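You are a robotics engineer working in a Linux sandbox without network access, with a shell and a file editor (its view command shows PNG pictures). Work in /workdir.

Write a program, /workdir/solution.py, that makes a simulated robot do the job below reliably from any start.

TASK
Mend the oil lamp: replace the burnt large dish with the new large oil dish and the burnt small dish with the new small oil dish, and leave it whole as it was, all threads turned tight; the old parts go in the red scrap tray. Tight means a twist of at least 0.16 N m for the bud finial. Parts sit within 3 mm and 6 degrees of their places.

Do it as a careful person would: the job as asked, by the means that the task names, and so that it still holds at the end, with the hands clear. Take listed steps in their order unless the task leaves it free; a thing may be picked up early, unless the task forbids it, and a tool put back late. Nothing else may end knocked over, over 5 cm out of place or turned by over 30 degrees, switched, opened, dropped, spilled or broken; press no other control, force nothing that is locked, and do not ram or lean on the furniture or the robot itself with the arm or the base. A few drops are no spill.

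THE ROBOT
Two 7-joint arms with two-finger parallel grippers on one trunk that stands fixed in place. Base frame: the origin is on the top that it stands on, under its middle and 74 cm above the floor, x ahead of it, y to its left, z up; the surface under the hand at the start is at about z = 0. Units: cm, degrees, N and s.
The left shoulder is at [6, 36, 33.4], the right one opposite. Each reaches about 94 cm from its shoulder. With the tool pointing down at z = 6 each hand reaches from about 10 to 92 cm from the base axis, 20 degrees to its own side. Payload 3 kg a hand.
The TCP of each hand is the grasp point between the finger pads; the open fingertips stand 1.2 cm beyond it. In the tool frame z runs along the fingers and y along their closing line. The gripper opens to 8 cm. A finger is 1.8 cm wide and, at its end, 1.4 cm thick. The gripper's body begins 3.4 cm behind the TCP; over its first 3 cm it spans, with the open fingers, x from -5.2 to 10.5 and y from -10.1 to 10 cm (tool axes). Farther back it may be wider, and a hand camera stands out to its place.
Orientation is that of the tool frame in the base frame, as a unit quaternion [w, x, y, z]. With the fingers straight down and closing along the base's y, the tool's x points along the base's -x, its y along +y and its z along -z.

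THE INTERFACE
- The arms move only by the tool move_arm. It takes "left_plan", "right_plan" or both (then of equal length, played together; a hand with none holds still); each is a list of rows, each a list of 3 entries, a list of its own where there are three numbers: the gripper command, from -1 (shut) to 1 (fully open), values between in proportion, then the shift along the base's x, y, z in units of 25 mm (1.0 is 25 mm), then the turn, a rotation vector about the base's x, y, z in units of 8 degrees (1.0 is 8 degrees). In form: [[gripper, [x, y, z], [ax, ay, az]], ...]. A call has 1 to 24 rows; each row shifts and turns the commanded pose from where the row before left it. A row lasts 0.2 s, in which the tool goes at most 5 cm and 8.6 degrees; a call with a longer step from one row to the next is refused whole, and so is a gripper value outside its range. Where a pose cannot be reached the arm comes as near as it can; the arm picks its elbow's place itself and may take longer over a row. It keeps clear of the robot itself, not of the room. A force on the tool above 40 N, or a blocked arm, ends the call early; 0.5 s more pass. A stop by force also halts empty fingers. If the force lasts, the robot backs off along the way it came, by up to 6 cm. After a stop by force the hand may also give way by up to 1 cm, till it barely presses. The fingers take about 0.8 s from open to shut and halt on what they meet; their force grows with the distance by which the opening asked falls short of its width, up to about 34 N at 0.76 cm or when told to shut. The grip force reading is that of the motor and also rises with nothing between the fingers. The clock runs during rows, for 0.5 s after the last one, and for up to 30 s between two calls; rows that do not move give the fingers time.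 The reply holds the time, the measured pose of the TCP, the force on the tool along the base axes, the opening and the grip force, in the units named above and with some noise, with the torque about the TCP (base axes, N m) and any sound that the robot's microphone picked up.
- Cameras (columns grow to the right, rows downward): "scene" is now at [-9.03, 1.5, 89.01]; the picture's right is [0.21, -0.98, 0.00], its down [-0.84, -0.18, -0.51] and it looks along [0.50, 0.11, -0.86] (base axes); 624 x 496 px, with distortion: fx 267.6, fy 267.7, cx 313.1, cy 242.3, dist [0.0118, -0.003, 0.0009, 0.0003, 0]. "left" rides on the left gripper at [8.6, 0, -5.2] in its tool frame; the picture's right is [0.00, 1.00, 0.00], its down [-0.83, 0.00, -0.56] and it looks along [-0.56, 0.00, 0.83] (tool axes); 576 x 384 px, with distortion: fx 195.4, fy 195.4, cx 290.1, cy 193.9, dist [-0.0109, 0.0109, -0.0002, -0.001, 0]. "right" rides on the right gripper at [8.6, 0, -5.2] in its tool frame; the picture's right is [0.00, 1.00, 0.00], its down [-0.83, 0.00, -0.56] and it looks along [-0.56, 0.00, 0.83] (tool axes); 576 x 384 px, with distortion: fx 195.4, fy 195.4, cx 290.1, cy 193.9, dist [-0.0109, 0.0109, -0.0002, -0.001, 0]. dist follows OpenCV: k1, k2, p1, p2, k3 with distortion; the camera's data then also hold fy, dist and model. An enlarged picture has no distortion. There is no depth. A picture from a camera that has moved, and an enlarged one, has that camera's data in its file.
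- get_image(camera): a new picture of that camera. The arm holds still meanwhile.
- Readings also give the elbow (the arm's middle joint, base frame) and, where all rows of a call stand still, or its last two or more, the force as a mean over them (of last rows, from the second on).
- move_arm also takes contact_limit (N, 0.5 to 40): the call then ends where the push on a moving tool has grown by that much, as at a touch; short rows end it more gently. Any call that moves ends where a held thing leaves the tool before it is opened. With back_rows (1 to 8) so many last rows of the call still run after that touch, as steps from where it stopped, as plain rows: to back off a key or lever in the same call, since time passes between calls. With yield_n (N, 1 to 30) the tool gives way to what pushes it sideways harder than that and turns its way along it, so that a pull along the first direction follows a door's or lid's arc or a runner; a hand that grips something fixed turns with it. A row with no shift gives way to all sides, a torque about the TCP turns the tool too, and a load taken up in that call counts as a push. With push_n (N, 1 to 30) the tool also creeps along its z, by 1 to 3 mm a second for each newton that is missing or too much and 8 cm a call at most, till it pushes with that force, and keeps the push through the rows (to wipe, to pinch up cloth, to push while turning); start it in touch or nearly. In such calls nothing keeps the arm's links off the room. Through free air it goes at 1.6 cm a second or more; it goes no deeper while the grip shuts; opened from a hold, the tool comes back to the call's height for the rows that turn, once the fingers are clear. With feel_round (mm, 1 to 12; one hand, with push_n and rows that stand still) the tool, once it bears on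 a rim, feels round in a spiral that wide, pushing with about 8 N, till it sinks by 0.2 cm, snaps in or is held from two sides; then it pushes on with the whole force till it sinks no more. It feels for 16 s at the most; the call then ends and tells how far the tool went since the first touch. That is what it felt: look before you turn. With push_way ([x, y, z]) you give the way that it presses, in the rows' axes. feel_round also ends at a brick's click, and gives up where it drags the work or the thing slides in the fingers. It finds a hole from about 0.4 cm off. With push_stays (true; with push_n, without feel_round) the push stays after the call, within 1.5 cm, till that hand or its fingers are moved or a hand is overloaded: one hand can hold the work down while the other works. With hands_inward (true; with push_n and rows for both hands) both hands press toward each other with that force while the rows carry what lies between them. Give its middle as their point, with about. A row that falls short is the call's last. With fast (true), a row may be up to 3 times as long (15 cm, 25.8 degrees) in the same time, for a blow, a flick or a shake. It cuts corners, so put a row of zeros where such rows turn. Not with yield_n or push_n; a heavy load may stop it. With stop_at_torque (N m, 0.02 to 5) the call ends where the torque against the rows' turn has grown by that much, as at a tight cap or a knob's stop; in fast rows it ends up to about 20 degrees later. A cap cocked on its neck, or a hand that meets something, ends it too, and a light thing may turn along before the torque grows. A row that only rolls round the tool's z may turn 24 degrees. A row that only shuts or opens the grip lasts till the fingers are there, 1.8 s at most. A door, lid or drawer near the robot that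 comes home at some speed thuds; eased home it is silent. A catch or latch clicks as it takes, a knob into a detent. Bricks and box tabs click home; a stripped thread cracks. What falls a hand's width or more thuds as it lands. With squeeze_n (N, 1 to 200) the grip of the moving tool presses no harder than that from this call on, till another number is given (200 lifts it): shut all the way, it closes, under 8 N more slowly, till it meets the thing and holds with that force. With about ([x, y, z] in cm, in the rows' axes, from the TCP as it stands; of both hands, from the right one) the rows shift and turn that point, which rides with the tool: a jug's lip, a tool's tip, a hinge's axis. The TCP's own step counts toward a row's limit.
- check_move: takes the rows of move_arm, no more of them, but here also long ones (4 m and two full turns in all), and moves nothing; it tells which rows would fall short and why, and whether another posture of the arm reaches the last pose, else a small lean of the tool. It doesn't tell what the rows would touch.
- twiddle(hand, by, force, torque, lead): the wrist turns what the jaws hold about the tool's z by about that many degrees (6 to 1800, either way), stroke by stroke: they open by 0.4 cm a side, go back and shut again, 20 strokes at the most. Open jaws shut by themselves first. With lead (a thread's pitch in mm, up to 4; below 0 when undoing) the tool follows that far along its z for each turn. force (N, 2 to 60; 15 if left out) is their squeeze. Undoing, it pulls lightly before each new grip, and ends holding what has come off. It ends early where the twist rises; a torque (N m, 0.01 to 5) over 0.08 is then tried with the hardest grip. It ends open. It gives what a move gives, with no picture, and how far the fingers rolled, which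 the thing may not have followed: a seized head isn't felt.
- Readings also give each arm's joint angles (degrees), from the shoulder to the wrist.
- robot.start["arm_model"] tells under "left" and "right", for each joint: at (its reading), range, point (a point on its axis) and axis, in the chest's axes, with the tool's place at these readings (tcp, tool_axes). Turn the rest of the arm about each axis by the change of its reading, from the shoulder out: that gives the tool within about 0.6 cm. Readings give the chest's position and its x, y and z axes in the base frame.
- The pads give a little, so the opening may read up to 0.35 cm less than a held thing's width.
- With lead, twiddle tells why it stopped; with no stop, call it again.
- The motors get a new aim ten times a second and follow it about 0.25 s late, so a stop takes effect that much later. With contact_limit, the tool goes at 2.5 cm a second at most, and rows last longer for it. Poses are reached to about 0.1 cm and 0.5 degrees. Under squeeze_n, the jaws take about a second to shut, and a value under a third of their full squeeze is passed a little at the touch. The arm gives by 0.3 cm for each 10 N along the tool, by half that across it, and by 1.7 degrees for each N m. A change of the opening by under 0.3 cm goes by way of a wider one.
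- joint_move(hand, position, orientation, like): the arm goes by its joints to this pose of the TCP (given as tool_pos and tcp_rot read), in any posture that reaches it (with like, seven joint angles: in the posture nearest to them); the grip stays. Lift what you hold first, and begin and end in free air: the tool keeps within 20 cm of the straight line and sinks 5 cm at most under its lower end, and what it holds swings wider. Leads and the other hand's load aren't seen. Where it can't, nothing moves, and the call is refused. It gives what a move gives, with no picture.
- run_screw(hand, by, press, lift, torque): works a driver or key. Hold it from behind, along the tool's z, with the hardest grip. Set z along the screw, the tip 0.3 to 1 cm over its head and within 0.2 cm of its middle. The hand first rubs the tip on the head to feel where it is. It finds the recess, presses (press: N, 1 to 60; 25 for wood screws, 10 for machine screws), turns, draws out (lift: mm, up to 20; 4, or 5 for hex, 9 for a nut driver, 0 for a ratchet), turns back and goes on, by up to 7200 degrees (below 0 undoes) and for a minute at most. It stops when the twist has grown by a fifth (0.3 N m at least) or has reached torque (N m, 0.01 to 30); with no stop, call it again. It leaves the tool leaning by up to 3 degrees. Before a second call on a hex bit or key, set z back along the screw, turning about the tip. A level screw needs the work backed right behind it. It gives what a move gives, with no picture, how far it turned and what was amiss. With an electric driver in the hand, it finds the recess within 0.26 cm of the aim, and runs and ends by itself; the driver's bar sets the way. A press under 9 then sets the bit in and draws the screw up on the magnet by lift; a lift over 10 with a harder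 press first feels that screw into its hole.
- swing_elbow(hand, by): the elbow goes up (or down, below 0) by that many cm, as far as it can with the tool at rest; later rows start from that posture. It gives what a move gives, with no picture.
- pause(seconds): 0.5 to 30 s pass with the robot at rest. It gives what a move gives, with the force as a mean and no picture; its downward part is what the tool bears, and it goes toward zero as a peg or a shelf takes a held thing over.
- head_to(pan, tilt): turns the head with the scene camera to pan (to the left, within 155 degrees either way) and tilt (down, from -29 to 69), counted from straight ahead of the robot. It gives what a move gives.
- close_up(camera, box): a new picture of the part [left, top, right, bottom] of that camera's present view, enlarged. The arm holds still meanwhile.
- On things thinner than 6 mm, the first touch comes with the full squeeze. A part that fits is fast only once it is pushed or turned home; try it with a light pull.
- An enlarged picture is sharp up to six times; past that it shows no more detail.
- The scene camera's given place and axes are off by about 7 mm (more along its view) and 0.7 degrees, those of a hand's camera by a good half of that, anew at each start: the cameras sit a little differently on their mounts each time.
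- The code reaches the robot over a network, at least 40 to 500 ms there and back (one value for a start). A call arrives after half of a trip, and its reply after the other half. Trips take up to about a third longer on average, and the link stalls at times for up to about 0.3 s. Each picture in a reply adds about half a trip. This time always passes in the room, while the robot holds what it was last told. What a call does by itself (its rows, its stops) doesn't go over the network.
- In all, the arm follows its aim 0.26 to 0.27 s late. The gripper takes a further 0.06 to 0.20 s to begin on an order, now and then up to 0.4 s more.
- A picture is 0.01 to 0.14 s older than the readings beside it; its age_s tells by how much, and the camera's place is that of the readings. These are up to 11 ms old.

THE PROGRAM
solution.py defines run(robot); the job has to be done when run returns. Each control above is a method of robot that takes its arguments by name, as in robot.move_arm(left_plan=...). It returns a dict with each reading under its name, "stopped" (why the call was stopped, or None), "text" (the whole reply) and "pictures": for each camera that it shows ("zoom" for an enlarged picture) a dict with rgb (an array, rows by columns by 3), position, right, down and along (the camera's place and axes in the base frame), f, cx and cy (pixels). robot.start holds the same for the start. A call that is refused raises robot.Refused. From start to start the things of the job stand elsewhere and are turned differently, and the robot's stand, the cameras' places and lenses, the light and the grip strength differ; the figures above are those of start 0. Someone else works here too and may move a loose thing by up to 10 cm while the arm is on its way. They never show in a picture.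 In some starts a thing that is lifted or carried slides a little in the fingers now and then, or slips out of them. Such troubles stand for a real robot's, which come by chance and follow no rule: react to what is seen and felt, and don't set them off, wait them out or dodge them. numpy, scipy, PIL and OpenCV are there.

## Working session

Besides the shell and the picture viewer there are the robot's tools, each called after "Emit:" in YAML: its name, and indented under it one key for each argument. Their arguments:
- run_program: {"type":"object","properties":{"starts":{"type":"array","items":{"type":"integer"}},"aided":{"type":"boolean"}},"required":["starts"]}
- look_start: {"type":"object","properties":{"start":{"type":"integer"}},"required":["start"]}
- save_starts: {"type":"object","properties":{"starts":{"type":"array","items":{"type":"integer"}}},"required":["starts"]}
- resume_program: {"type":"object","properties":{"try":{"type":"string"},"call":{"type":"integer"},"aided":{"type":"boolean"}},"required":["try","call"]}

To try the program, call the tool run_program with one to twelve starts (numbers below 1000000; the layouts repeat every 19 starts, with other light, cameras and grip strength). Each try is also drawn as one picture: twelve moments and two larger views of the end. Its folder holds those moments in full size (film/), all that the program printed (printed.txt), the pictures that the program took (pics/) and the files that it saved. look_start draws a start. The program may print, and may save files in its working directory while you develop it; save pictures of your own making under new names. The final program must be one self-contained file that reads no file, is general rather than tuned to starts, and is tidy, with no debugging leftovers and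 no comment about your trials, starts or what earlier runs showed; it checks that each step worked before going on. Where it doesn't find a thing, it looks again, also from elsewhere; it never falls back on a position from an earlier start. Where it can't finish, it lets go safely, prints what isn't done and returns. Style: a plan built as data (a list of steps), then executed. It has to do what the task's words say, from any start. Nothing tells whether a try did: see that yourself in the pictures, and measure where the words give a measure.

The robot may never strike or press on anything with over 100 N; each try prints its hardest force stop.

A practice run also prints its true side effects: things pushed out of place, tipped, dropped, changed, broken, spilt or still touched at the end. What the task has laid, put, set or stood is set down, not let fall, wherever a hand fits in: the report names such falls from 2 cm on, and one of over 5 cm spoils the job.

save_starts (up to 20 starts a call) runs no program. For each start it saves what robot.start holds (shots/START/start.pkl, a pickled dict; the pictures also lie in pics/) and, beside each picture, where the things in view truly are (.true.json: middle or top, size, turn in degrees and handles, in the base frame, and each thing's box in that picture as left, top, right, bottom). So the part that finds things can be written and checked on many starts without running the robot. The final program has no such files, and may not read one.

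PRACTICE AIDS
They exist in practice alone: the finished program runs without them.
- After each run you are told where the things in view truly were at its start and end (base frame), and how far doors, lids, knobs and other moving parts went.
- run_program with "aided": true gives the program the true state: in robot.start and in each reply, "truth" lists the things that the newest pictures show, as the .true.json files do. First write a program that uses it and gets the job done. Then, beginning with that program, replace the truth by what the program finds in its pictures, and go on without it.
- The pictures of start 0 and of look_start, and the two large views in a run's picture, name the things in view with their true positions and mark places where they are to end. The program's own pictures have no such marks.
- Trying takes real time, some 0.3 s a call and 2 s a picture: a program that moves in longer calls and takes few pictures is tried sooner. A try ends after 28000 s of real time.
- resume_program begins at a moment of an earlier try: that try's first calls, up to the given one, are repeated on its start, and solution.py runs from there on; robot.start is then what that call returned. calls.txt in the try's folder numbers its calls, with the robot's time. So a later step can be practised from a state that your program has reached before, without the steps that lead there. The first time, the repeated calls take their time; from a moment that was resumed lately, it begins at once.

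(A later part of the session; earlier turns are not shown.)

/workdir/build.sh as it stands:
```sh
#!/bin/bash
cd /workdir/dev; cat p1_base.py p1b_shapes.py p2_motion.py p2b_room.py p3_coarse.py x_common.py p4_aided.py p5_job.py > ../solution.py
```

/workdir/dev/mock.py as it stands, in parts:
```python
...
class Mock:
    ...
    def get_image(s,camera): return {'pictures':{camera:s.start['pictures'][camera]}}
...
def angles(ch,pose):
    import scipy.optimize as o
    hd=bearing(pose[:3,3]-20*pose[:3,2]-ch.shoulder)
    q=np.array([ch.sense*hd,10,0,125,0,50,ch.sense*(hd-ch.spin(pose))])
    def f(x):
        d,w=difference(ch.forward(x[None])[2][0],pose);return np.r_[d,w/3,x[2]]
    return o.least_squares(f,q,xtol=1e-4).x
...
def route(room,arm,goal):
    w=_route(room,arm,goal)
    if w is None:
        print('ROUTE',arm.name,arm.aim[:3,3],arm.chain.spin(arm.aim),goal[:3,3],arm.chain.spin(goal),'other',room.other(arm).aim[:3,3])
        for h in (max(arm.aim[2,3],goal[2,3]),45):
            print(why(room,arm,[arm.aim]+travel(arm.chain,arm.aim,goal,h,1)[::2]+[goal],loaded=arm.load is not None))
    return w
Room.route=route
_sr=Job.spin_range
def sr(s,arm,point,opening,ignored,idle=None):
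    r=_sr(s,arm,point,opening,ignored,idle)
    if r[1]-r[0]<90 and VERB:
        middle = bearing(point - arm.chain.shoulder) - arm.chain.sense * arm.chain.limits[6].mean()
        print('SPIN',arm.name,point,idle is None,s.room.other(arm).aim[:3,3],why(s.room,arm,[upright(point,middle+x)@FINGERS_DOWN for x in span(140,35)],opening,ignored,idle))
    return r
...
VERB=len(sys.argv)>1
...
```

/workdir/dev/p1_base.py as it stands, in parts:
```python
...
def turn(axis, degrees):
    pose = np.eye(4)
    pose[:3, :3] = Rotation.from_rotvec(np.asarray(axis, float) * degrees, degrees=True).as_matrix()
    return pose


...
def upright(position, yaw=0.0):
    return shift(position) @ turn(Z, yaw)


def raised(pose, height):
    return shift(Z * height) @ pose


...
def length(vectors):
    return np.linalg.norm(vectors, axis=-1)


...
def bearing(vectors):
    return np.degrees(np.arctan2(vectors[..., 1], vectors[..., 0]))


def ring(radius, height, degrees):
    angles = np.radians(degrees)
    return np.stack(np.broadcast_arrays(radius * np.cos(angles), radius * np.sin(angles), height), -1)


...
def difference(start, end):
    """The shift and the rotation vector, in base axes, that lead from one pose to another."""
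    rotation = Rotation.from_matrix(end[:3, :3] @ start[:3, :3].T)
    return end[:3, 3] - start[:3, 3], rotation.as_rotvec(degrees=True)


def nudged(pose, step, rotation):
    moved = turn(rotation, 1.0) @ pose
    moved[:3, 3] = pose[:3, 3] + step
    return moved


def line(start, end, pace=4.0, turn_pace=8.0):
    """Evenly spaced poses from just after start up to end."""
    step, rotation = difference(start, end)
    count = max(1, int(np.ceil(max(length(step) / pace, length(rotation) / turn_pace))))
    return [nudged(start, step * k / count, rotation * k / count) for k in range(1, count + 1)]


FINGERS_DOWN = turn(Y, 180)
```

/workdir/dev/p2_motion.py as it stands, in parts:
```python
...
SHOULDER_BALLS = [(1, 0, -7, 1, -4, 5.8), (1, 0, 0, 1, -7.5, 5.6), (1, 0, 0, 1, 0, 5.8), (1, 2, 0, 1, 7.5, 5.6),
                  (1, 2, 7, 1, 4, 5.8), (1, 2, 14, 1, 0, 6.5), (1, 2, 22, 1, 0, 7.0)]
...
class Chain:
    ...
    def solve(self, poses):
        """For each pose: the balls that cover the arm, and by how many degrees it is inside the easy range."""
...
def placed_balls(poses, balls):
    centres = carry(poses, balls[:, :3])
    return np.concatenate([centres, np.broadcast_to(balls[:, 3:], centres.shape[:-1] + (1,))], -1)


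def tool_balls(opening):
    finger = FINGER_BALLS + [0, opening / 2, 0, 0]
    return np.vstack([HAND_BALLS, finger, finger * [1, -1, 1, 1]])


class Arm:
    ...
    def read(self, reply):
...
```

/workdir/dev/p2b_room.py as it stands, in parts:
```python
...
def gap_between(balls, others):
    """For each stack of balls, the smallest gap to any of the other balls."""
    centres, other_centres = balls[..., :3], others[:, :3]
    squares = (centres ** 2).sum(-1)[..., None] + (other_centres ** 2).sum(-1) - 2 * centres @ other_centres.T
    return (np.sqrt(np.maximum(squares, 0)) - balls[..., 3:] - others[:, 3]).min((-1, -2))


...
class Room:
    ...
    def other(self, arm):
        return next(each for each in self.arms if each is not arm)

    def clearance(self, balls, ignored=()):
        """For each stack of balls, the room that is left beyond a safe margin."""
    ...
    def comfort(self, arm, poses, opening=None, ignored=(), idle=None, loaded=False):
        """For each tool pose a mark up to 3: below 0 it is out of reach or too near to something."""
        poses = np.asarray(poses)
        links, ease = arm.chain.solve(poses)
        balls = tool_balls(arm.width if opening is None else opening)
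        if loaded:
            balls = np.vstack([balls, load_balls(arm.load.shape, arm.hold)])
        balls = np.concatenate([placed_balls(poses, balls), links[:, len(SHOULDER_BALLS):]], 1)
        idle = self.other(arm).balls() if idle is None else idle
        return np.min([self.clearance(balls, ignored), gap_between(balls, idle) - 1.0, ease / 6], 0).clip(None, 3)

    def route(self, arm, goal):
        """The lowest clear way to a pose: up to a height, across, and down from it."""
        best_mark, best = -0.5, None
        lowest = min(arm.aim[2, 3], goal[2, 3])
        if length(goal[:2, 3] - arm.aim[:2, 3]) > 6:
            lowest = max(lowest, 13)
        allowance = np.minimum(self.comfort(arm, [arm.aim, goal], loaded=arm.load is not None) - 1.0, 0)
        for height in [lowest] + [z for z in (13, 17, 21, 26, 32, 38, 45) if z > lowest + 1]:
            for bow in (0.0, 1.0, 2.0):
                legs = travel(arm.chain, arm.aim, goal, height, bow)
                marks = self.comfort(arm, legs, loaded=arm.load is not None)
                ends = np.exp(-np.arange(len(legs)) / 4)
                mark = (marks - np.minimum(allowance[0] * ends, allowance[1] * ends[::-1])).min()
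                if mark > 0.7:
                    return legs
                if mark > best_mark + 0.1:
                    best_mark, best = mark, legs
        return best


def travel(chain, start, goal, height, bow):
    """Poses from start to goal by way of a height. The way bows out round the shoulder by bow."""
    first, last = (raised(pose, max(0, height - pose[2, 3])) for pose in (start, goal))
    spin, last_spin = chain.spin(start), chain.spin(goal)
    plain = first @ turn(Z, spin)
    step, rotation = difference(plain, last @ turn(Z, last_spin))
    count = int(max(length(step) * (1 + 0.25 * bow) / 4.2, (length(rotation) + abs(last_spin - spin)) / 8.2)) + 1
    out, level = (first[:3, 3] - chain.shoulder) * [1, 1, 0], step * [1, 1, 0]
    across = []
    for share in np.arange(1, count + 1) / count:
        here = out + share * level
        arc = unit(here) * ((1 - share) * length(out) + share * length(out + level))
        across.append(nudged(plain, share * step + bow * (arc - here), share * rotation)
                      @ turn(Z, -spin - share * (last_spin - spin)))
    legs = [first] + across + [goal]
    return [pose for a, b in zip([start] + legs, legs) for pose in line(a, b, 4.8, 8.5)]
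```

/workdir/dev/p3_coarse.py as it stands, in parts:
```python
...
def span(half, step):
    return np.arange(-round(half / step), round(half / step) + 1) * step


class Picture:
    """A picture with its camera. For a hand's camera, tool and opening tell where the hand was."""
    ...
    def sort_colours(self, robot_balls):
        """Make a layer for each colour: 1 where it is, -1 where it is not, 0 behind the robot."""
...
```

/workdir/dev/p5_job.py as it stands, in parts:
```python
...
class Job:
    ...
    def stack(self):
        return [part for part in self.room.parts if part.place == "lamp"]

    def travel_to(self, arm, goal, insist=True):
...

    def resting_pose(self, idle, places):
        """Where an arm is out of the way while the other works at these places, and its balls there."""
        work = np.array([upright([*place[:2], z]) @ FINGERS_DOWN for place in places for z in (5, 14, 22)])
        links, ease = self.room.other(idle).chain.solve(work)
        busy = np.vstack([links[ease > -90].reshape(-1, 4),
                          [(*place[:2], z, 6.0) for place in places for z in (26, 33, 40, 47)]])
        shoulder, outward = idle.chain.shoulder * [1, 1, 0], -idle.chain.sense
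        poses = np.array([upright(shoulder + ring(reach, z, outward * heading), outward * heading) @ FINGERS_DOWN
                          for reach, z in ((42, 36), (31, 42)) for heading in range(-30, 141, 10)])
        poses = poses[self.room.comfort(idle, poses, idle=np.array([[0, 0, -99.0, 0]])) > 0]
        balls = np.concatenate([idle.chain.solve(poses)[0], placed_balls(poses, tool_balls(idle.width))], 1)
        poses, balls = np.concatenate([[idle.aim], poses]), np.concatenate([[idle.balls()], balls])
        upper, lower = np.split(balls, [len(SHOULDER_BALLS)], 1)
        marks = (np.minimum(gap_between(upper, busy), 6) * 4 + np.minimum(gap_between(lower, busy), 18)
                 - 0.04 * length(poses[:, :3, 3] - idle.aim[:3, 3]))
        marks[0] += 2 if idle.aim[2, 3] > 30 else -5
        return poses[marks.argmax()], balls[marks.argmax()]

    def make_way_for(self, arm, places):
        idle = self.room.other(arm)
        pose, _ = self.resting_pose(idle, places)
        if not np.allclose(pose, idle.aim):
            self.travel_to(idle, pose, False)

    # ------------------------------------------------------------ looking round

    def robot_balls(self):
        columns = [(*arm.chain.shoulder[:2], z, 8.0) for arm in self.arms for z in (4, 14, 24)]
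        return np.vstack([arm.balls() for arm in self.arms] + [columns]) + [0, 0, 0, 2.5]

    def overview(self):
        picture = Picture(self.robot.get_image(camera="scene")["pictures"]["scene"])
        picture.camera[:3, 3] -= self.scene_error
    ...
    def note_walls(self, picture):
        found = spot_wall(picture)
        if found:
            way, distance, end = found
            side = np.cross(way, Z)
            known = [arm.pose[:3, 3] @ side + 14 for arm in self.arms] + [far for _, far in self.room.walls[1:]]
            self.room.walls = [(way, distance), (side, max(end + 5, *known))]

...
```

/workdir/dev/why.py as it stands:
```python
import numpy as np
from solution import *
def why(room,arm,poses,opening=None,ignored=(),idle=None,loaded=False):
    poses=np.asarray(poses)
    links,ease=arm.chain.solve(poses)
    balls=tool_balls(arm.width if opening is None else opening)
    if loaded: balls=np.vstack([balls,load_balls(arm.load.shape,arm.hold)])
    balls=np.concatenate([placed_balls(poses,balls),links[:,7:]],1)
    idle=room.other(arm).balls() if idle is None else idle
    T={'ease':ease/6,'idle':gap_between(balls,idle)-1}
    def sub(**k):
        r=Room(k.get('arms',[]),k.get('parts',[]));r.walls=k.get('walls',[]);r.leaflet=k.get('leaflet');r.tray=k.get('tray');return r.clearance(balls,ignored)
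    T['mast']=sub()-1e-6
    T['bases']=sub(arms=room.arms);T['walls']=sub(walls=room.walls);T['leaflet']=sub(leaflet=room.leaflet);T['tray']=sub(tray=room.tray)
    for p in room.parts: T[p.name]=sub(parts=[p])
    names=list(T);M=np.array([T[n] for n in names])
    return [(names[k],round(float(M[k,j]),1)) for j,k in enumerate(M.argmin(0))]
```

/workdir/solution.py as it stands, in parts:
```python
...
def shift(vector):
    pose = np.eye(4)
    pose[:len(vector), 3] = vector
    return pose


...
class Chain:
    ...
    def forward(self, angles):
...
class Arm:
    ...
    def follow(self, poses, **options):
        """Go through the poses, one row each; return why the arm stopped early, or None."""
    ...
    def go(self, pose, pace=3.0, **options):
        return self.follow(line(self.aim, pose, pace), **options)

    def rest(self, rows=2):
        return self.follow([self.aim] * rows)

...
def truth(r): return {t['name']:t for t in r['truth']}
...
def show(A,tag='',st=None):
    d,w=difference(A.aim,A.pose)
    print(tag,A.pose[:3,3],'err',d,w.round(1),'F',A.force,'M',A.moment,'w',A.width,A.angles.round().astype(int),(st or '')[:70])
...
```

```bash
cd /workdir && cat > /tmp/t.py <<'E'
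import sys;sys.path[:0]=['.','dev']
from mock import *
for i in range(19):
    R=Mock(i);J=Job(R);J.note_walls(Picture(R.start["pictures"]["scene"]).sort_colours(J.robot_balls()))
    print(i,[(round(bearing(w)),round(d)) for w,d in J.room.walls],end=' ')
print()
L,Rr=J.arms
H=np.arange(-30,141,10);print(H)
for place in ((21.3,-31.3),(25.4,-27.2),(28.3,-27.5),(30,-33),(29,-19)):
    work=np.array([upright([*place,z])@FINGERS_DOWN for z in (5,14,22)])
    links,e=L.chain.solve(work)
    busy=np.vstack([links.reshape(-1,4),[(*place,z,5.) for z in (26,33,40,47)]])
    for reach,z in((42,36),(31,42),(36,20)):
        poses=np.array([upright(Rr.chain.shoulder*[1,1,0]+ring(reach,z,-h),-h)@FINGERS_DOWN for h in H])
        b=np.concatenate([Rr.chain.solve(poses)[0],placed_balls(poses,tool_balls(4))],1)
        print(place,reach,gap_between(b,busy).round().astype(int))
E
python3 /tmp/t.py
```

```text
0 [(1, 72), (-89, 68)] 1 [(45, 60), (-45, 110)] 2 [(45, 60), (-45, 110)] 3 [(-1, 86), (-91, 90)] 4 [(45, 57), (-45, 112)] 5 [(-1, 70), (-91, 100)] 6 [(44, 57), (-46, 111)] 7 [(0, 76), (-90, 85)] 8 [(46, 58), (-44, 112)] 9 [(-1, 81), (-91, 92)] 10 [(0, 79), (-90, 82)] 11 [(-2, 83), (-92, 72)] 12 [(2, 84), (-88, 70)] 13 [(45, 57), (-45, 111)] 14 [(-2, 78), (-92, 80)] 15 [(0, 80), (-90, 82)] 16 [(-1, 67), (-91, 77)] 17 [(1, 73), (-89, 75)] 18 [(0, 73), (-90, 104)] 
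[-30 -20 -10   0  10  20  30  40  50  60  70  80  90 100 110 120 130 140]
(21.3, -31.3) 42 [ 0 -1 -2 -4 -5 -5 -5 -5 -4 -3 -2 -2 -3 -3 -3 -3 -3 -3]
(21.3, -31.3) 31 [ 0 -1 -2 -4 -5 -5 -5 -5 -4 -3 -3 -4 -7 -8 -9 -9 -8 -6]
(21.3, -31.3) 36 [-3 -3 -3 -4 -5 -5 -5 -5 -4 -3 -2 -2 -2 -2 -3 -3 -2 -2]
(25.4, -27.2) 42 [ 4  4  2  1  0  0 -1  0  0  1  2  2  2  1  1  1  1  1]
(25.4, -27.2) 31 [-5 -5 -2  1  0  0 -1  0  0  1  1  0 -2 -4 -5 -6 -5 -4]
(25.4, -27.2) 36 [-6 -4 -6 -7 -4  0 -1  0  0  1  2  3  3  2  2  2  2  2]
(28.3, -27.5) 42 [2 2 4 3 2 1 1 0 1 1 2 3 3 3 2 2 2 2]
(28.3, -27.5) 31 [-3 -6 -3  1  2  1  1  0  1  1  2  2 -1 -3 -4 -5 -6 -5]
(28.3, -27.5) 36 [-6 -7 -5 -8 -5 -1  1  0  1  1  2  3  4  4  3  3  3  3]
(30, -33) 42 [ 0  2  2  3  2  1  0 -1 -2 -2 -2 -1  0  1  1  0  0  0]
(30, -33) 31 [-2 -2 -5 -4  0  1  0 -1 -2 -2 -2 -1 -1 -3 -6 -7 -7 -6]
(30, -33) 36 [-7 -6 -7 -6 -7 -7 -3 -1 -2 -2 -2 -1  0  1  1  1  1  1]
(29, -19) 42 [-1  1  3  7  8  7  7  7  8  9 10 10  9  8  8  8  8  8]
(29, -19) 31 [-4 -4  0  4  8  7  7  7  8  8  6  5  3  1  0 -1  0  1]
(29, -19) 36 [-7 -9 -5 -1  3  7  7  7  8  9 10 10 10 10  9  9  9 10]
```

```bash
cd /workdir && python3 - <<'E'
s=open('dev/p2b_room.py').read()
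a=s.index("def travel(")
s=s[:a]+'''def travel(chain, start, goal, height, reach):
    """Poses from start to goal by way of a height: straight across, or round the shoulder at a reach."""
    first, last = (raised(pose, max(0, height - pose[2, 3])) for pose in (start, goal))
    corners = (np.array([first[:3, 3], last[:3, 3]]) - chain.shoulder) * [1, 1, 0]
    if reach:
        corners = np.insert(corners, 1, ring(reach, 0, np.linspace(*bearing(corners), 7)[1:-1]), 0)
    gone = np.insert(np.cumsum(length(np.diff(corners, axis=0)) + 1e-6), 0, 0)
    spins = chain.spin(start), chain.spin(goal)
    plain = first @ turn(Z, spins[0])
    step, rotation = difference(plain, last @ turn(Z, spins[1]))
    count = int(max(np.hypot(gone[-1], step[2]) / 4.4, (length(rotation) + abs(spins[1] - spins[0])) / 7.8)) + 1
    shares = np.arange(count + 1) / count
    points = np.stack([np.interp(shares * gone[-1], gone, values) for values in corners.T], 1)
    turns = bearing(points) + np.interp(shares, [0, 1], spins - bearing(points[[0, -1]]))
    legs = [nudged(plain, point - points[0] + Z * share * step[2], share * rotation) @ turn(Z, -spin)
            for share, point, spin in zip(shares, points, turns)] + [goal]
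    return [pose for a, b in zip([start] + legs, legs) for pose in line(a, b, 4.8, 8.5)]
'''
s=s.replace("for bow in (0.0, 1.0, 2.0):","for reach in (None, 48, 39, 32):").replace("height, bow)","height, reach)")
s=s.replace('''        return np.min([self.clearance(balls, ignored), gap_between(balls, idle) - 1.0, ease / 6], 0).clip(None, 3)''','''        gap = gap_between(balls, idle)
        return np.min([self.clearance(balls, ignored), gap + 0.5, 0.8 + gap / 6, ease / 6], 0).clip(None, 3)''')
open('dev/p2b_room.py','w').write(s)
s=open('dev/p5_job.py').read()
a=s.index("    def resting_pose");b=s.index("    # ------------------------------------------------------------ looking round")
s=s[:a]+'''    def resting_pose(self, idle, places):
        """Where an arm is out of the way while the other works at these places, and its balls there."""
        worker = self.room.other(idle)
        places = np.array([*places, (places[0] + worker.chain.shoulder + X * 40) / 2])
        work = np.array([upright([*place[:2], z]) @ FINGERS_DOWN for place in places for z in (5, 14, 22)])
        links, ease = worker.chain.solve(work)
        busy = np.vstack([links[ease > -90].reshape(-1, 4),
                          [(*place[:2], z, 5.0) for place in places for z in (26, 33, 40, 47)]])
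        shoulder, outward = idle.chain.shoulder * [1, 1, 0], -idle.chain.sense
        poses = np.array([upright(shoulder + ring(reach, z, outward * heading), outward * heading) @ FINGERS_DOWN
                          for reach, z in ((42, 36), (36, 36), (31, 42)) for heading in range(-30, 91, 10)])
        poses = poses[self.room.comfort(idle, poses, idle=np.array([[0, 0, -99.0, 0]])) > 0]
        balls = np.concatenate([idle.chain.solve(poses)[0], placed_balls(poses, tool_balls(idle.width))], 1)
        poses, balls = np.concatenate([[idle.aim], poses]), np.concatenate([[idle.balls()], balls])
        marks = (np.minimum(gap_between(balls, busy), 8) * 6 - 0.04 * length(poses[:, :3, 3] - idle.aim[:3, 3])
                 + np.minimum(gap_between(balls[:, len(SHOULDER_BALLS):], busy), 20))
        marks[0] += 2 if idle.aim[2, 3] > 30 else -20
        return poses[marks.argmax()], balls[marks.argmax()]

    def make_way_for(self, arm, places):
        idle = self.room.other(arm)
        pose, _ = self.resting_pose(idle, places)
        if not np.allclose(pose, idle.aim):
            self.travel_to(idle, pose, False)

'''+s[b:]
open('dev/p5_job.py','w').write(s)
s=open('dev/mock.py').read()
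a=s.index("        for h in (max(");b=s.index("    return w\n")
s=s[:a]+'''        print([min(why(room,arm,travel(arm.chain,arm.aim,goal,h,r),loaded=arm.load is not None),key=lambda x:x[1]) for h in (13,26,45) for r in (None,39)],why(room,arm,[arm.aim,goal]))
'''+s[b:]
s=s.replace("if r[1]-r[0]<90 and VERB:","if r[1]-r[0]<90 and idle is None:").replace("span(140,35)","span(140,140)")
open('dev/mock.py','w').write(s)
E
./build.sh; cat > mk.sh <<'E'
#!/bin/bash
cd /workdir; export OMP_NUM_THREADS=1 OPENBLAS_NUM_THREADS=1
python3 dev/mock.py 0 1 2 3 4 5 6 7 8 9 > /tmp/a.txt 2>&1 & python3 dev/mock.py 10 11 12 13 14 15 16 17 18 > /tmp/b.txt 2>&1; wait; cat /tmp/a.txt /tmp/b.txt | cut -c1-400
E
chmod +x mk.sh; ./mk.sh
```

```text
0: |  | stroke 270.0 | [ 57. -21.] | L tray | R table[36.  9.] | L tray | L lamp | R lamp | R lamp | R lamp T=327 ease 3
1: |  | stroke 270.0 | [30. 21.] | R tray | L table[ 18. -15.] | R tray | L lamp,R lamp | L lamp | R table [18. -9.  0.],R lamp | R lamp T=312 ease 4
2: |  | stroke 270.0 | [30. 30.] | R tray | R table[ 63. -63.] | R tray | L lamp,SPIN L [ 13.28 -16.1    7.  ] True [ 27.   -72.36  36.  ] [('mast', -1.3), ('mast', -1.3), ('mast', -1.3)] | R lamp | L lamp | R lamp T=293 ease 2
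3: |  | stroke 270.0 | [51. -6.] | R tray | L table[60. 24.] | R tray | L lamp,R lamp | L lamp | L lamp | L lamp T=297 ease 4
4: |  | stroke 270.0 | [ 54. -15.] | R tray,SPIN R [ 32.6 -17.4  17.3] True [37.18 18.   36.  ] [('ease', -0.3), ('ease', -0.3), ('ease', -0.3)] | L table[ 36. -33.] | R tray | R lamp,L lamp | L lamp | R lamp | L lamp T=305 ease -2
5: |  | stroke 270.0 | [51.  6.] | R tray,SPIN R [ 20.6 -15.4  17.3] True [42.37 14.99 36.  ] [('ease', -2.4), ('ease', -2.4), ('ease', -2.4)] | L table[57. 18.] | R tray  FAIL fit the new large dish: no hand can bring the new large dish to the lamp T=193 ease -14
6: |  | stroke 270.0 | [ 51. -18.] | R tray,SPIN R [ 32.3 -22.9  17.3] True [42.38 15.   36.  ] [('ease', -1.2), ('ease', -1.2), ('ease', -1.2)] | L table[39. -6.] | R tray | R lamp,L lamp | L lamp | L lamp | L lamp T=298 ease -7
7: |  | stroke 270.0 | [60. 30.] | R tray,SPIN R [ 32.6 -19.5  17.3] True [47.36 28.7  36.  ] [('ease', -0.7), ('ease', -0.7), ('ease', -0.7)] | L table[39. -3.] | L tray | L lamp | L lamp | R lamp | L lamp T=317 ease -4
8: |  | stroke 270.0 | [ 48. -18.] | R tray,SPIN R [ 28.8 -21.3  17.3] True [42.37 15.01 36.  ] [('ease', -1.9), ('ease', -1.9), ('ease', -1.9)] | L table[39. -6.] | R tray | L lamp | L lamp | L lamp | L lamp T=302 ease -11
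9: |  | stroke 270.0 | [63. 30.] | R tray,SPIN R [ 35.2 -21.1  17.3] True [47.36 28.72 36.  ] [('ease', -0.2), ('ease', -0.2), ('ease', -0.2)] | L table[42. -3.] | L tray | L lamp | L lamp | L lamp | L lamp T=295 ease -1
10: |  | stroke 270.0 | [ 42. -12.] | L tray | L table[60. 39.] | L tray | L lamp | L lamp | R lamp | L lamp T=297 ease 4
11: |  | stroke 270.0 | [30. 12.] | R tray | R table[18. 18.] | R tray | R lamp | R lamp | R lamp | R lamp T=270 ease 6
12: |  | stroke 270.0 | [33. 27.] | R tray | R table[ 63. -24.] | R tray | R lamp | R lamp | L lamp,SPIN L [34.76 42.76  7.  ] True [ 47.36 -28.71  36.  ] [('ease', -1.1), ('ease', -1.1), ('ease', -1.1)] | R lamp T=280 ease -7
13: |  | stroke 270.0 | ROUTE R [39.7  -9.9  18.92] 217.73000893672955 [27.  27.   8.2] 186.73000893672952 other [35.11 25.41 42.  ],[('leaflet', -4.3), ('leaflet', -0.5), ('idle', -6.8), ('idle', -6.8), ('idle', -9.9), ('idle', -9.9)] [('ease', 1.5), ('leaflet', 2.8)][27. 27.] | R tray | R table[ 63. -63.] | R tray | L lamp | R lamp | R lamp,L lamp | R lamp T=310 ease 5
14: |  | stroke 270.0 | [51.  6.] | R tray | L table[63. 15.] | R tray | L lamp | L lamp | L lamp | L lamp T=292 ease 1
15: ROUTE left [42.01 36.02 36.  ] 0.0 [ 26.13 -28.33  30.4 ] -1.4210854715202004e-14 other [ 45.48 -21.62  36.  ]
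[('idle', -5.8), ('idle', -5.9), ('idle', -5.8), ('idle', -5.9), ('idle', -8.4), ('idle', -8.8)] [('ease', 3.2), ('idle', -1.0)]
ROUTE left [42.01 36.02 36.  ] 0.0 [ 26.13 -28.33  30.4 ] -1.4210854715202004e-14 other [ 45.48 -21.62  36.  ]
[('idle', -5.8), ('idle', -5.9), ('idle', -5.8), ('idle', -5.9), ('idle', -8.4), ('idle', -8.8)] [('ease', 3.2), ('idle', -1.0)]
 FAIL find the lamp, the new dishes and the tray: no clear way for the left hand T=8 ease 9
16: ROUTE left [42. 36. 36.] 0.0 [ 20.8 -29.4  30.4] -87.24875751246248 other [ 42.37 -15.    36.  ]
[('idle', -6.3), ('idle', -5.9), ('idle', -6.3), ('idle', -5.9), ('idle', -10.2), ('idle', -10.2)] [('ease', 3.2), ('idle', -2.3)]
ROUTE left [42. 36. 36.] 0.0 [ 20.8 -29.4  30.4] -87.24875751246248 other [ 42.37 -15.    36.  ]
[('idle', -6.3), ('idle', -5.9), ('idle', -6.3), ('idle', -5.9), ('idle', -10.2), ('idle', -10.2)] [('ease', 3.2), ('idle', -2.3)]
 FAIL find the lamp, the new dishes and the tray: no clear way for the left hand T=8 ease 9
17: |  | stroke 270.0 | [57. 18.] | R tray,SPIN R [ 28.7 -18.9  17.3] True [45.49 21.61 36.  ] [('ease', -1.5), ('ease', -1.5), ('ease', -1.5)] | L table[39. -3.] | R tray | L lamp | L lamp | L lamp | L lamp T=287 ease -9
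18: |  | stroke 270.0 | [57. 18.] | R tray,SPIN R [ 28.3 -27.5  17.3] True [45.46 21.65 36.  ] [('ease', -2.8), ('ease', -2.8), ('ease', -2.8)] | L table[36. -9.] | R tray | L lamp | L lamp | L lamp | L lamp T=311 ease -17
```

```bash
cd /workdir && cp solution.py /tmp/full.py && cat >> solution.py <<'E'

def run(robot):
    J=Job(robot);L,R=J.arms
    f=np.array(truth(robot.start)['oil lamp foot']['centre'])*[1,1,0]
    L.grip=R.grip=0
    def tr(A,g,h=36,r=None):
        st=A.follow(travel(A.chain,A.aim,g,h,r)+[g]);show(A,A.name,st)
    tr(R,upright([6,-36,0]+ring(42,36,-75),-75)@FINGERS_DOWN,36,42)
    tr(L,upright(f+[10,10,30],-180)@FINGERS_DOWN)
    def chk(A,poses):
        rows=[];a=A.aim
        for p in poses:
            d,w=difference(a,p);a=p;rows.append([A.grip,(d/2.5).tolist(),(w/8).tolist()])
        print('CHECK',robot.check_move(**{A.name+'_plan':rows})['text'][:700])
    g=upright(f+[0,0,30],-160)@FINGERS_DOWN
    chk(L,[g,raised(g,-9),raised(g,-16.2)])
    for p in (g,raised(g,-9),raised(g,-16.2)):
        show(L,'go',L.go(p,1.0,contact_limit=8));robot.get_image(camera='scene')
    chk(L,[L.aim@turn(Z,-15*k) for k in range(1,20)])
    for k in range(10):
        st=L.follow([L.aim@turn(Z,-5*j) for j in (1,2,3)],contact_limit=6);show(L,f'spin {L.chain.spin(L.aim):.0f}',st)
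        if st: break
    robot.get_image(camera='scene')
E
```

```text
(no output)
```

Emit:
run_program:
  starts: [16,15,18]
  aided: true

```text
start 16: the program ran to its end; ended at 25 s after 14 calls; force stops 0; side effects: none; picture: runs/012_start16/film.png
truly, at the start (base frame, cm): oil lamp foot middle [21.3, -31.3, 5.7], turned -107.0 degrees; large oil dish middle [16.1, -10.5, 1.0], turned -29.0 degrees; small oil dish middle [17.2, 8.2, 1.0], turned -49.0 degrees; bud finial middle [21.3, -31.3, 13.5], turned -107.0 degrees; burnt large dish middle [21.0, -31.2, 5.4], turned -107.0 degrees; burnt small dish middle [21.1, -31.2, 11.3], turned -107.0 degrees; leaflet middle [57.5, -33.6, 13.3], turned -89.0 degrees
truly, at the end (base frame, cm): oil lamp foot middle [21.3, -31.3, 5.7], turned -107.0 degrees; large oil dish middle [16.1, -10.5, 1.0], turned -29.0 degrees; small oil dish middle [17.2, 8.2, 1.0], turned -49.0 degrees; bud finial middle [21.3, -31.3, 13.5], turned -107.0 degrees; burnt large dish middle [21.0, -31.2, 5.4], turned -107.0 degrees; burnt small dish middle [21.1, -31.2, 11.3], turned -107.0 degrees; red scrap tray middle [24.0, -56.0, 1.1], turned -90.0 degrees; leaflet middle [57.5, -33.6, 13.3], turned -89.0 degrees
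right [ 16.9  -76.8   35.97] err [ 0.03 -0.23 -0.03] [0.2 0.3 0.1] F [-1.11 -0.56 -0.11] M [ 0.02 -0.01  0.01] w 3.99 [-39 -27 -32 138 -16  67  13] 
left [ 31.5  -21.33  29.93] err [ 0.2  -0.03 -0.07] [ 0.  -0.   0.1] F [-0.9  0.1 -0.3] M [ 0.   -0.02  0.01] w 4.0 [  37   18   32  103  -10   62 -107] 
CHECK left hand would fall short: row 1, 2, 3 (row 1: the arm would meet the other arm; short by 2.3 cm and 3.0 degrees; no clear posture reaches the last pose from here; it does with the tool turned by [-14.0, 6.0, 0.0] degrees about the base axes)
go [ 23.23 -29.58  30.  ] err [0. 0. 0.] [0. 0. 0.] F [ 0.3  1.1 -0.2] M [-0.02  0.02  0.03] w 4.0 [ 50  28  31  89 -15  68 -80] out of reach
go [ 23.22 -29.59  29.9 ] err [0. 0. 0.] [0. 0. 0.] F [ 0.1 -0.5 -0.5] M [ 0.   -0.01  0.01] w 4.0 [ 50  28  31  89 -15  67 -80] out of reach
go [ 23.22 -29.6   29.91] err [0. 0. 0.] [0. 0. 0.] F [-0.3  0.1 -0.2] M [-0.02  0.01  0.  ] w 4.0 [ 50  28  31  89 -15  68 -80] out of reach
CHECK left hand would fall short: row 2, 3, 4, 5, 6, 7, 8, 9, 10, 11, 12, 13, 14, 15, 16, 17, 18, 19 (row 2: the arm would meet the other arm; short by 0.0 cm and 3.0 degrees; no clear posture reaches the last pose from here)
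spin -149 [ 23.16 -29.63  29.83] err [-0.06 -0.03 -0.08] [ 0.1  0.2 -0.2] F [ 0.2 -0.2 -0.3] M [0.   0.03 0.02] w 4.0 [ 52  27  28  89 -14  67 -66] 
spin -137 [ 23.12 -29.61  29.82] err [0. 0. 0.] [0. 0. 0.] F [-0.2 -0.4  0.5] M [-0.02  0.    0.  ] w 4.0 [ 53  27  27  90 -13  67 -54] out of reach

start 15: the program ran to its end; ended at 38 s after 22 calls; force stops 0; side effects: none; picture: runs/012_start15/film.png
truly, at the start (base frame, cm): oil lamp foot middle [25.4, -27.2, 5.7], turned -52.0 degrees; large oil dish middle [19.8, -4.4, 1.0], turned 29.0 degrees; lamp stem middle [25.4, -27.2, 7.5], turned -52.0 degrees; small oil dish middle [37.5, 22.9, 1.0], turned -161.0 degrees; bud finial middle [25.4, -27.2, 13.5], turned -52.0 degrees; burnt large dish middle [25.1, -27.4, 5.4], turned -52.0 degrees; burnt small dish middle [25.2, -27.4, 11.3], turned -52.0 degrees; scrap top [34.0, -56.0, 0.4], turned -90.0 degrees; leaflet middle [55.6, -22.7, 13.3], turned -95.0 degrees; red scrap tray middle [34.0, -56.0, 1.1], turned -90.0 degrees
truly, at the end (base frame, cm): oil lamp foot middle [25.4, -27.2, 5.7], turned -52.0 degrees; large oil dish middle [19.8, -4.4, 1.0], turned 29.0 degrees; small oil dish middle [37.5, 22.9, 1.0], turned -161.0 degrees; burnt large dish middle [25.1, -27.4, 5.4], turned -52.0 degrees; scrap top [34.0, -56.0, 0.4], turned -90.0 degrees; leaflet middle [55.6, -22.7, 13.3], turned -95.0 degrees; red scrap tray middle [34.0, -56.0, 1.1], turned -90.0 degrees
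right [ 16.87 -76.53  36.04] err [-0.    0.04  0.04] [-0.1  0.1 -0. ] F [-0.56 -0.09  0.08] M [ 0.01 -0.01  0.  ] w 4.0 [-50 -26 -22 139 -11  66   9] 
left [ 35.38 -17.15  30.03] err [-0.02  0.05  0.03] [ 0.  -0.1  0.1] F [ 0.4 -0.6 -0.3] M [ 0.01  0.01 -0.03] w 3.97 [  42   12   21  108   -5   60 -115] 
CHECK every row is in reach
go [ 25.25 -27.3   30.06] err [-0.15 -0.1   0.06] [ 0.1  0.  -0.2] F [ 0.1  0.1 -0.2] M [-0.01  0.    0.04] w 3.97 [ 56  22  20  94  -8  65 -82] 
go [ 25.31 -27.34  21.1 ] err [-0.09 -0.14  0.1 ] [-0.   0.1 -0.2] F [ 0.   0.7 -0.4] M [ 0.02  0.02 -0.03] w 3.97 [ 56  28  19  99 -11  54 -81] 
go [ 25.25 -27.31  13.93] err [-0.15 -0.11  0.13] [-0.   0.1 -0.2] F [-0.5  0.9 -0.1] M [ 0.03 -0.01  0.  ] w 3.97 [ 43  38  34 100 -27  50 -71] 
CHECK left hand would fall short: row 13, 14, 15, 16, 17, 18, 19 (row 13: the arm would meet the other arm; short by 0.0 cm and 5.0 degrees; another posture of the arm reaches the last pose)
spin -145 [ 25.31 -27.26  13.87] err [-0.09 -0.06  0.07] [-0.1 -0.1 -0.2] F [-0.3  0.1  0. ] M [-0.01 -0.01  0.  ] w 3.97 [ 44  38  33 100 -26  49 -56] 
spin -130 [ 25.26 -27.28  13.88] err [-0.14 -0.08  0.08] [-0.1 -0.   0.2] F [-0.8  0.1 -0.7] M [0.01 0.   0.01] w 3.97 [ 44  38  34 100 -27  50 -40] 
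spin -115 [ 25.28 -27.26  13.91] err [-0.12 -0.06  0.11] [ 0. -0. -0.] F [ 0.  -0.2  0.1] M [-0.02 -0.01  0.04] w 3.97 [ 44  38  33 100 -26  49 -26] 
spin -100 [ 25.25 -27.25  13.87] err [-0.15 -0.05  0.07] [ 0.  -0.   0.2] F [0.8 0.1 0.4] M [-0.01  0.02  0.03] w 3.97 [ 44  38  33 100 -27  49 -11] 
spin -85 [ 25.27 -27.27  13.85] err [-0.13 -0.07  0.05] [-0.1  0.1  0.3] F [ 0.2 -0.8 -0.4] M [ 0.    0.01 -0.02] w 3.97 [ 44  38  33 100 -26  49   4] 
spin -70 [ 25.25 -27.25  13.85] err [-0.15 -0.05  0.05] [-0.1 -0.1  0.2] F [ 0.6 -0.2  0. ] M [ 0.   -0.03  0.  ] w 3.97 [ 44  38  33 100 -27  49  19] 
spin -55 [ 25.28 -27.28  13.86] err [-0.12 -0.08  0.06] [-0.1 -0.1 -0. ] F [-0.6 -0.4 -0.3] M [-0.01 -0.04  0.04] w 3.97 [ 45  38  32 100 -26  49  34] 
spin -40 [ 25.25 -27.27  13.88] err [-0.15 -0.07  0.08] [-0.  -0.1  0. ] F [-0.2 -0.6  0.2] M [0.   0.01 0.02] w 3.97 [ 44  38  33 100 -27  49  49] 
spin -25 [ 25.24 -27.24  13.89] err [-0.16 -0.04  0.09] [-0.  -0.1 -0.1] F [-0.1  0.2  0.2] M [-0.03  0.   -0.03] w 3.97 [ 45  38  32 100 -26  49  64] 
spin -10 [ 25.31 -27.23  13.85] err [-0.09 -0.03  0.05] [ 0.1 -0.2  0. ] F [-0.1 -0.3 -0.1] M [ 0.01 -0.03 -0.01] w 3.97 [ 44  38  33 100 -26  49  79]

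start 18: the program ran to its end; ended at 37 s after 22 calls; force stops 0; side effects: none; picture: runs/012_start18/film.png
truly, at the start (base frame, cm): oil lamp foot middle [28.3, -27.5, 5.7], turned -111.0 degrees; large oil dish middle [19.9, -5.9, 1.0], turned 27.0 degrees; lamp stem middle [28.3, -27.5, 7.5], turned -111.0 degrees; small oil dish middle [18.2, 10.5, 1.0], turned -144.0 degrees; bud finial middle [28.3, -27.5, 13.5], turned -111.0 degrees; burnt large dish middle [28.0, -27.4, 5.4], turned -111.0 degrees; burnt small dish middle [28.0, -27.4, 11.3], turned -111.0 degrees; scrap top [29.0, -56.0, 0.4], turned -90.0 degrees; leaflet middle [54.9, -20.1, 13.3], turned -95.0 degrees; red scrap tray middle [29.0, -56.0, 1.1], turned -90.0 degrees
truly, at the end (base frame, cm): oil lamp foot middle [28.3, -27.5, 5.7], turned -111.0 degrees; large oil dish middle [19.9, -5.9, 1.0], turned 27.0 degrees; small oil dish middle [18.2, 10.5, 1.0], turned -144.0 degrees; burnt large dish middle [28.0, -27.4, 5.4], turned -111.0 degrees; leaflet middle [54.9, -20.1, 13.3], turned -95.0 degrees; red scrap tray middle [29.0, -56.0, 1.1], turned -90.0 degrees
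right [ 16.88 -76.51  35.89] err [ 0.01  0.06 -0.11] [ 0.2 -0.3  0.2] F [-0.27 -0.35  0.06] M [0.02 0.03 0.02] w 3.99 [-55 -25 -18 139  -8  65   7] 
left [ 38.17 -17.51  29.99] err [-0.13 -0.01 -0.01] [ 0.  -0.   0.1] F [-0.7  0.  -0.7] M [0.   0.02 0.  ] w 3.99 [  33   16   29  104   -9   62 -115] 
CHECK every row is in reach
go [ 28.23 -27.59  30.03] err [-0.07 -0.09  0.03] [ 0.3  0.2 -0.2] F [ 0.3 -0.9  0.1] M [-0.01  0.02  0.  ] w 3.99 [ 47  26  29  90 -13  67 -82] 
go [ 28.28 -27.63  20.99] err [-0.02 -0.13 -0.01] [ 0.2  0.2 -0.2] F [-0.7 -0.1 -0.5] M [ 0.01 -0.02 -0.01] w 3.99 [ 49  32  25  96 -15  56 -80] 
go [ 28.19 -27.66  13.8 ] err [-0.11 -0.16  0.  ] [ 0.2  0.2 -0.2] F [0.1 0.1 0.9] M [0.   0.   0.02] w 3.99 [ 50  38  23  97 -18  49 -78] 
CHECK left hand would fall short: row 14, 15, 16, 17, 18, 19 (row 14: the arm would meet the other arm; short by 0.0 cm and 12.0 degrees; another posture of the arm reaches the last pose)
spin -145 [ 28.3  -27.63  13.85] err [ 0.   -0.13  0.05] [0.2 0.2 0.2] F [-0.3 -0.9 -1. ] M [ 0.    0.02 -0.02] w 3.99 [ 53  37  21  97 -16  49 -64] 
spin -130 [ 28.27 -27.58  13.83] err [-0.03 -0.08  0.03] [-0.1 -0.2  0.1] F [ 1.2 -0.5  0.3] M [-0.04  0.01  0.03] w 3.99 [ 52  37  21  98 -17  48 -49] 
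spin -115 [ 28.29 -27.58  13.82] err [-0.01 -0.08  0.02] [-0.1 -0.1  0.1] F [ 0.1 -0.2  0.2] M [ 0.02 -0.02 -0.02] w 3.99 [ 53  37  20  98 -16  48 -34] 
spin -100 [ 28.24 -27.59  13.79] err [-0.06 -0.09 -0.01] [-0.1 -0.1  0.2] F [ 0.  -0.5  0.2] M [0.03 0.02 0.02] w 3.99 [ 53  37  21  98 -17  48 -19] 
spin -85 [ 28.25 -27.64  13.83] err [-0.05 -0.14  0.03] [-0.1 -0.1 -0.1] F [ 0.  -0.7 -0.2] M [-0.01  0.    0.01] w 3.99 [ 53  37  20  98 -16  48  -5] 
spin -70 [ 28.26 -27.59  13.83] err [-0.04 -0.09  0.03] [-0.  -0.3 -0.2] F [-0.7  0.4  1.5] M [ 0.    0.03 -0.01] w 3.99 [ 53  37  21  98 -17  48  11] 
spin -55 [ 28.29 -27.59  13.81] err [-0.01 -0.09  0.01] [ 0.  -0.2 -0. ] F [-0.2  0.4 -0.1] M [0.01 0.01 0.02] w 3.99 [ 53  37  20  98 -16  48  25] 
spin -40 [ 28.26 -27.57  13.81] err [-0.04 -0.07  0.01] [ 0.  -0.3  0. ] F [0.3 1.1 0.4] M [ 0.01  0.04 -0.01] w 3.99 [ 53  37  21  98 -17  48  41] 
spin -25 [ 28.27 -27.67  13.8 ] err [-0.03 -0.17  0.  ] [ 0.1 -0.2  0. ] F [-0.5 -0.2 -0.3] M [-0.01 -0.02  0.02] w 3.99 [ 52  37  21  97 -18  49  56] 
spin -10 [ 28.23 -27.67  13.82] err [-0.07 -0.17  0.02] [ 0.1 -0.2  0.1] F [0.  0.7 0.1] M [-0.03 -0.03 -0.01] w 3.99 [ 53  37  20  97 -17  49  71]
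```

```bash
cd /workdir && cat > /tmp/t.py <<'E'
import sys;sys.path[:0]=['.','dev']
from mock import *
R=Mock(16);J=Job(R);L,Rr=J.arms
def B(A,q):
    A.angles=np.array(q,float);A.pose=A.chain.forward(A.angles[None])[2][0];return A.balls()
for ql,qr in (([50,28,31,89,-15,68,-80],[-39,-27,-32,138,-16,67,13]),([44,38,33,100,-26,49,0],[-50,-26,-22,139,-11,66,9]),([56,28,19,99,-11,54,-81],[-50,-26,-22,139,-11,66,9]),([56,22,20,94,-8,65,-81],[-50,-26,-22,139,-11,66,9]),([53,37,21,98,-17,48,0],[-55,-25,-18,139,-8,65,7])):
    a,b=B(L,ql),B(Rr,qr)
    d=length(a[:,None,:3]-b[None,:,:3])-a[:,3:]-b[:,3]
    print(d.min(),np.unravel_index(d.argmin(),d.shape))
E
python3 /tmp/t.py; cp /tmp/full.py solution.py; cat >> solution.py <<'E'

def run(robot):
    J=Job(robot);L,R=J.arms
    f=np.array(truth(robot.start)['oil lamp foot']['centre'])*[1,1,0]
    L.grip=R.grip=0
    def tr(A,g,h=36,r=None):
        st=A.follow(travel(A.chain,A.aim,g,h,r)+[g]);show(A,A.name,st)
    tr(R,upright([6,-36,0]+ring(42,25,-130),-130)@FINGERS_DOWN,36,42)
    tr(L,upright(f+[10,10,30],-180)@FINGERS_DOWN)
    def chk(A,poses):
        rows=[];a=A.aim
        for p in poses:
            d,w=difference(a,p);a=p;rows.append([A.grip,(d/2.5).tolist(),(w/8).tolist()])
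        print('CHECK',robot.check_move(**{A.name+'_plan':rows})['text'][:700])
    g=upright(f+[0,0,30],-160)@FINGERS_DOWN
    chk(L,[g,raised(g,-9),raised(g,-16.2),raised(g,-21.7)])
    for p in (g,raised(g,-9),raised(g,-16.2)):
        show(L,'go',L.go(p,1.0,contact_limit=8));robot.get_image(camera='scene')
    chk(L,[L.aim@turn(Z,-15*k) for k in range(1,12)])
    chk(L,[L.aim@turn(Z,15*k) for k in range(1,8)])
    for k in range(10):
        st=L.follow([L.aim@turn(Z,-5*j) for j in (1,2,3)],contact_limit=6);show(L,f'spin {L.chain.spin(L.aim):.0f}',st)
        if st: break
    robot.get_image(camera='scene')
E
```

```text
2.2296511209584695 (np.int64(52), np.int64(3))
1.8384605525483 (np.int64(56), np.int64(3))
3.7476592912544513 (np.int64(13), np.int64(4))
3.7509858305273465 (np.int64(52), np.int64(3))
2.4645215827405575 (np.int64(13), np.int64(3))
```

Emit:
run_program:
  starts: [16]
  aided: true

```text
start 16: the program ran to its end; ended at 27 s after 16 calls; force stops 0; side effects: none; picture: runs/013_start16/film.png
truly, at the start (base frame, cm): oil lamp foot middle [21.3, -31.3, 5.7], turned -107.0 degrees; large oil dish middle [16.1, -10.5, 1.0], turned -29.0 degrees; small oil dish middle [17.2, 8.2, 1.0], turned -49.0 degrees; bud finial middle [21.3, -31.3, 13.5], turned -107.0 degrees; burnt large dish middle [21.0, -31.2, 5.4], turned -107.0 degrees; burnt small dish middle [21.1, -31.2, 11.3], turned -107.0 degrees; leaflet middle [57.5, -33.6, 13.3], turned -89.0 degrees
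truly, at the end (base frame, cm): oil lamp foot middle [21.3, -31.3, 5.7], turned -107.0 degrees; large oil dish middle [16.1, -10.5, 1.0], turned -29.0 degrees; small oil dish middle [17.2, 8.2, 1.0], turned -49.0 degrees; bud finial middle [21.3, -31.3, 13.5], turned -107.0 degrees; burnt large dish middle [21.0, -31.2, 5.4], turned -107.0 degrees; burnt small dish middle [21.1, -31.2, 11.3], turned -107.0 degrees; leaflet middle [57.5, -33.6, 13.3], turned -89.0 degrees; red scrap tray middle [24.0, -56.0, 1.1], turned -90.0 degrees
right [-21.2  -68.41  25.04] err [-0.2  -0.24  0.04] [ 0.  -0.  -0.1] F [-0.7 -0.6  0.3] M [ 0.04 -0.01  0.  ] w 3.97 [-69 -29 -61 146 -32  54  24] 
left [ 31.52 -21.45  29.99] err [ 0.22 -0.15 -0.01] [ 0.1 -0.1 -0.1] F [ 0.5  0.8 -0.3] M [-0.02  0.    0.  ] w 4.03 [  38   18   32  103  -11   62 -107] 
CHECK left hand would fall short: row 1, 2, 3, 4 (row 1: the arm would meet the other arm; short by 4.8 cm and 7.0 degrees; no clear posture reaches the last pose from here; it does with the tool turned by [-14.0, 6.0, 0.0] degrees about the base axes)
go [ 25.02 -27.68  30.  ] err [0. 0. 0.] [0. 0. 0.] F [-0.4  0.2 -0.1] M [ 0.   -0.02 -0.02] w 4.03 [ 47  25  31  93 -14  66 -86] out of reach
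go [ 25.01 -27.68  30.  ] err [0. 0. 0.] [0. 0. 0.] F [-0.3  0.1 -0.2] M [-0.02  0.01  0.  ] w 4.03 [ 47  25  31  93 -14  66 -86] out of reach
go [ 25.01 -27.69  29.86] err [0. 0. 0.] [0. 0. 0.] F [ 0.  -0.2  0.5] M [ 0.01 -0.01 -0.01] w 4.03 [ 47  25  31  93 -14  66 -86] out of reach
CHECK left hand would fall short: row 2, 3, 4, 5, 6, 7, 8, 9, 10, 11 (row 2: the arm would meet the other arm; short by 0.1 cm and 16.0 degrees; no clear posture reaches the last pose from here; it does with the tool turned by [-20.0, 22.0, 0.0] degrees about the base axes)
CHECK left hand would fall short: row 1, 2, 3, 4, 5, 6, 7 (row 1: the arm would meet the other arm; short by 0.0 cm and 16.0 degrees; no clear posture reaches the last pose from here)
spin -152 [ 24.95 -27.8   29.95] err [-0.06 -0.11  0.09] [0.  0.1 0. ] F [-0.4  0.7  0.1] M [-0.01 -0.01  0.02] w 4.03 [ 49  25  29  93 -13  66 -71] 
spin -152 [ 24.98 -27.79  29.9 ] err [0. 0. 0.] [0. 0. 0.] F [-0.3 -0.1 -0.4] M [-0.02  0.    0.  ] w 4.03 [ 49  25  29  93 -13  66 -71] out of reach
```

```bash
cd /workdir && cp /tmp/full.py solution.py; cat >> solution.py <<'E'

def run(robot):
    J=Job(robot);L,R=J.arms
    f=np.array(truth(robot.start)['oil lamp foot']['centre'])*[1,1,0]
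    L.grip=R.grip=0
    def tr(A,g,h=36,r=None):
        st=A.follow(travel(A.chain,A.aim,g,h,r)+[g]);show(A,A.name,st)
    def chk(A,poses):
        rows=[];a=A.aim
        for p in poses:
            d,w=difference(a,p);a=p;rows.append([A.grip,(d/2.5).tolist(),(w/8).tolist()])
        print('CHECK',robot.check_move(**{A.name+'_plan':rows})['text'][:700])
    tr(R,upright([6,-36,0]+ring(38,36,-70),-70)@FINGERS_DOWN,36,42)
    x,y,z,w=Rotation.from_matrix(R.aim[:3,:3]).as_quat()
    r=R.read(robot.joint_move(hand='right',position=R.aim[:3,3].tolist(),orientation=[w,x,y,z],like=[15,-40,-70,140,-40,70,0]));show(R,'jm',r['stopped'])
    print(r['text'][-300:])
    tr(L,upright(f+[10,10,30],-180)@FINGERS_DOWN)
    chk(L,[shift([x,0,0])@upright([0,-5,30],-180)@FINGERS_DOWN for x in range(24,-6,-2)])
    g=upright(f+[0,0,30],-160)@FINGERS_DOWN
    chk(L,[g,raised(g,-9),raised(g,-16.2),raised(g,-21.7)])
    for p in (g,raised(g,-9),raised(g,-16.2)):
        show(L,'go',L.go(p,1.0,contact_limit=8));robot.get_image(camera='scene')
    chk(L,[L.aim@turn(Z,-15*k) for k in range(1,12)])
    chk(L,[L.aim@turn(Z,15*k) for k in range(1,8)])
    for k in range(10):
        st=L.follow([L.aim@turn(Z,-5*j) for j in (1,2,3)],contact_limit=6);show(L,f'spin {L.chain.spin(L.aim):.0f}',st)
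        if st: break
    R.read(robot.pause(seconds=.5));show(R)
    robot.get_image(camera='scene')
    show(L,'go',L.go(raised(L.aim,8),1.0,contact_limit=8))
    tr(L,upright(f+[10,30,30],-180)@FINGERS_DOWN,22)
    for k in range(3): R.rest(5);show(R)
    tr(R,upright([6,-36,0]+ring(45,30,-20),-20)@FINGERS_DOWN,30,42)
E
```

```text
(no output)
```

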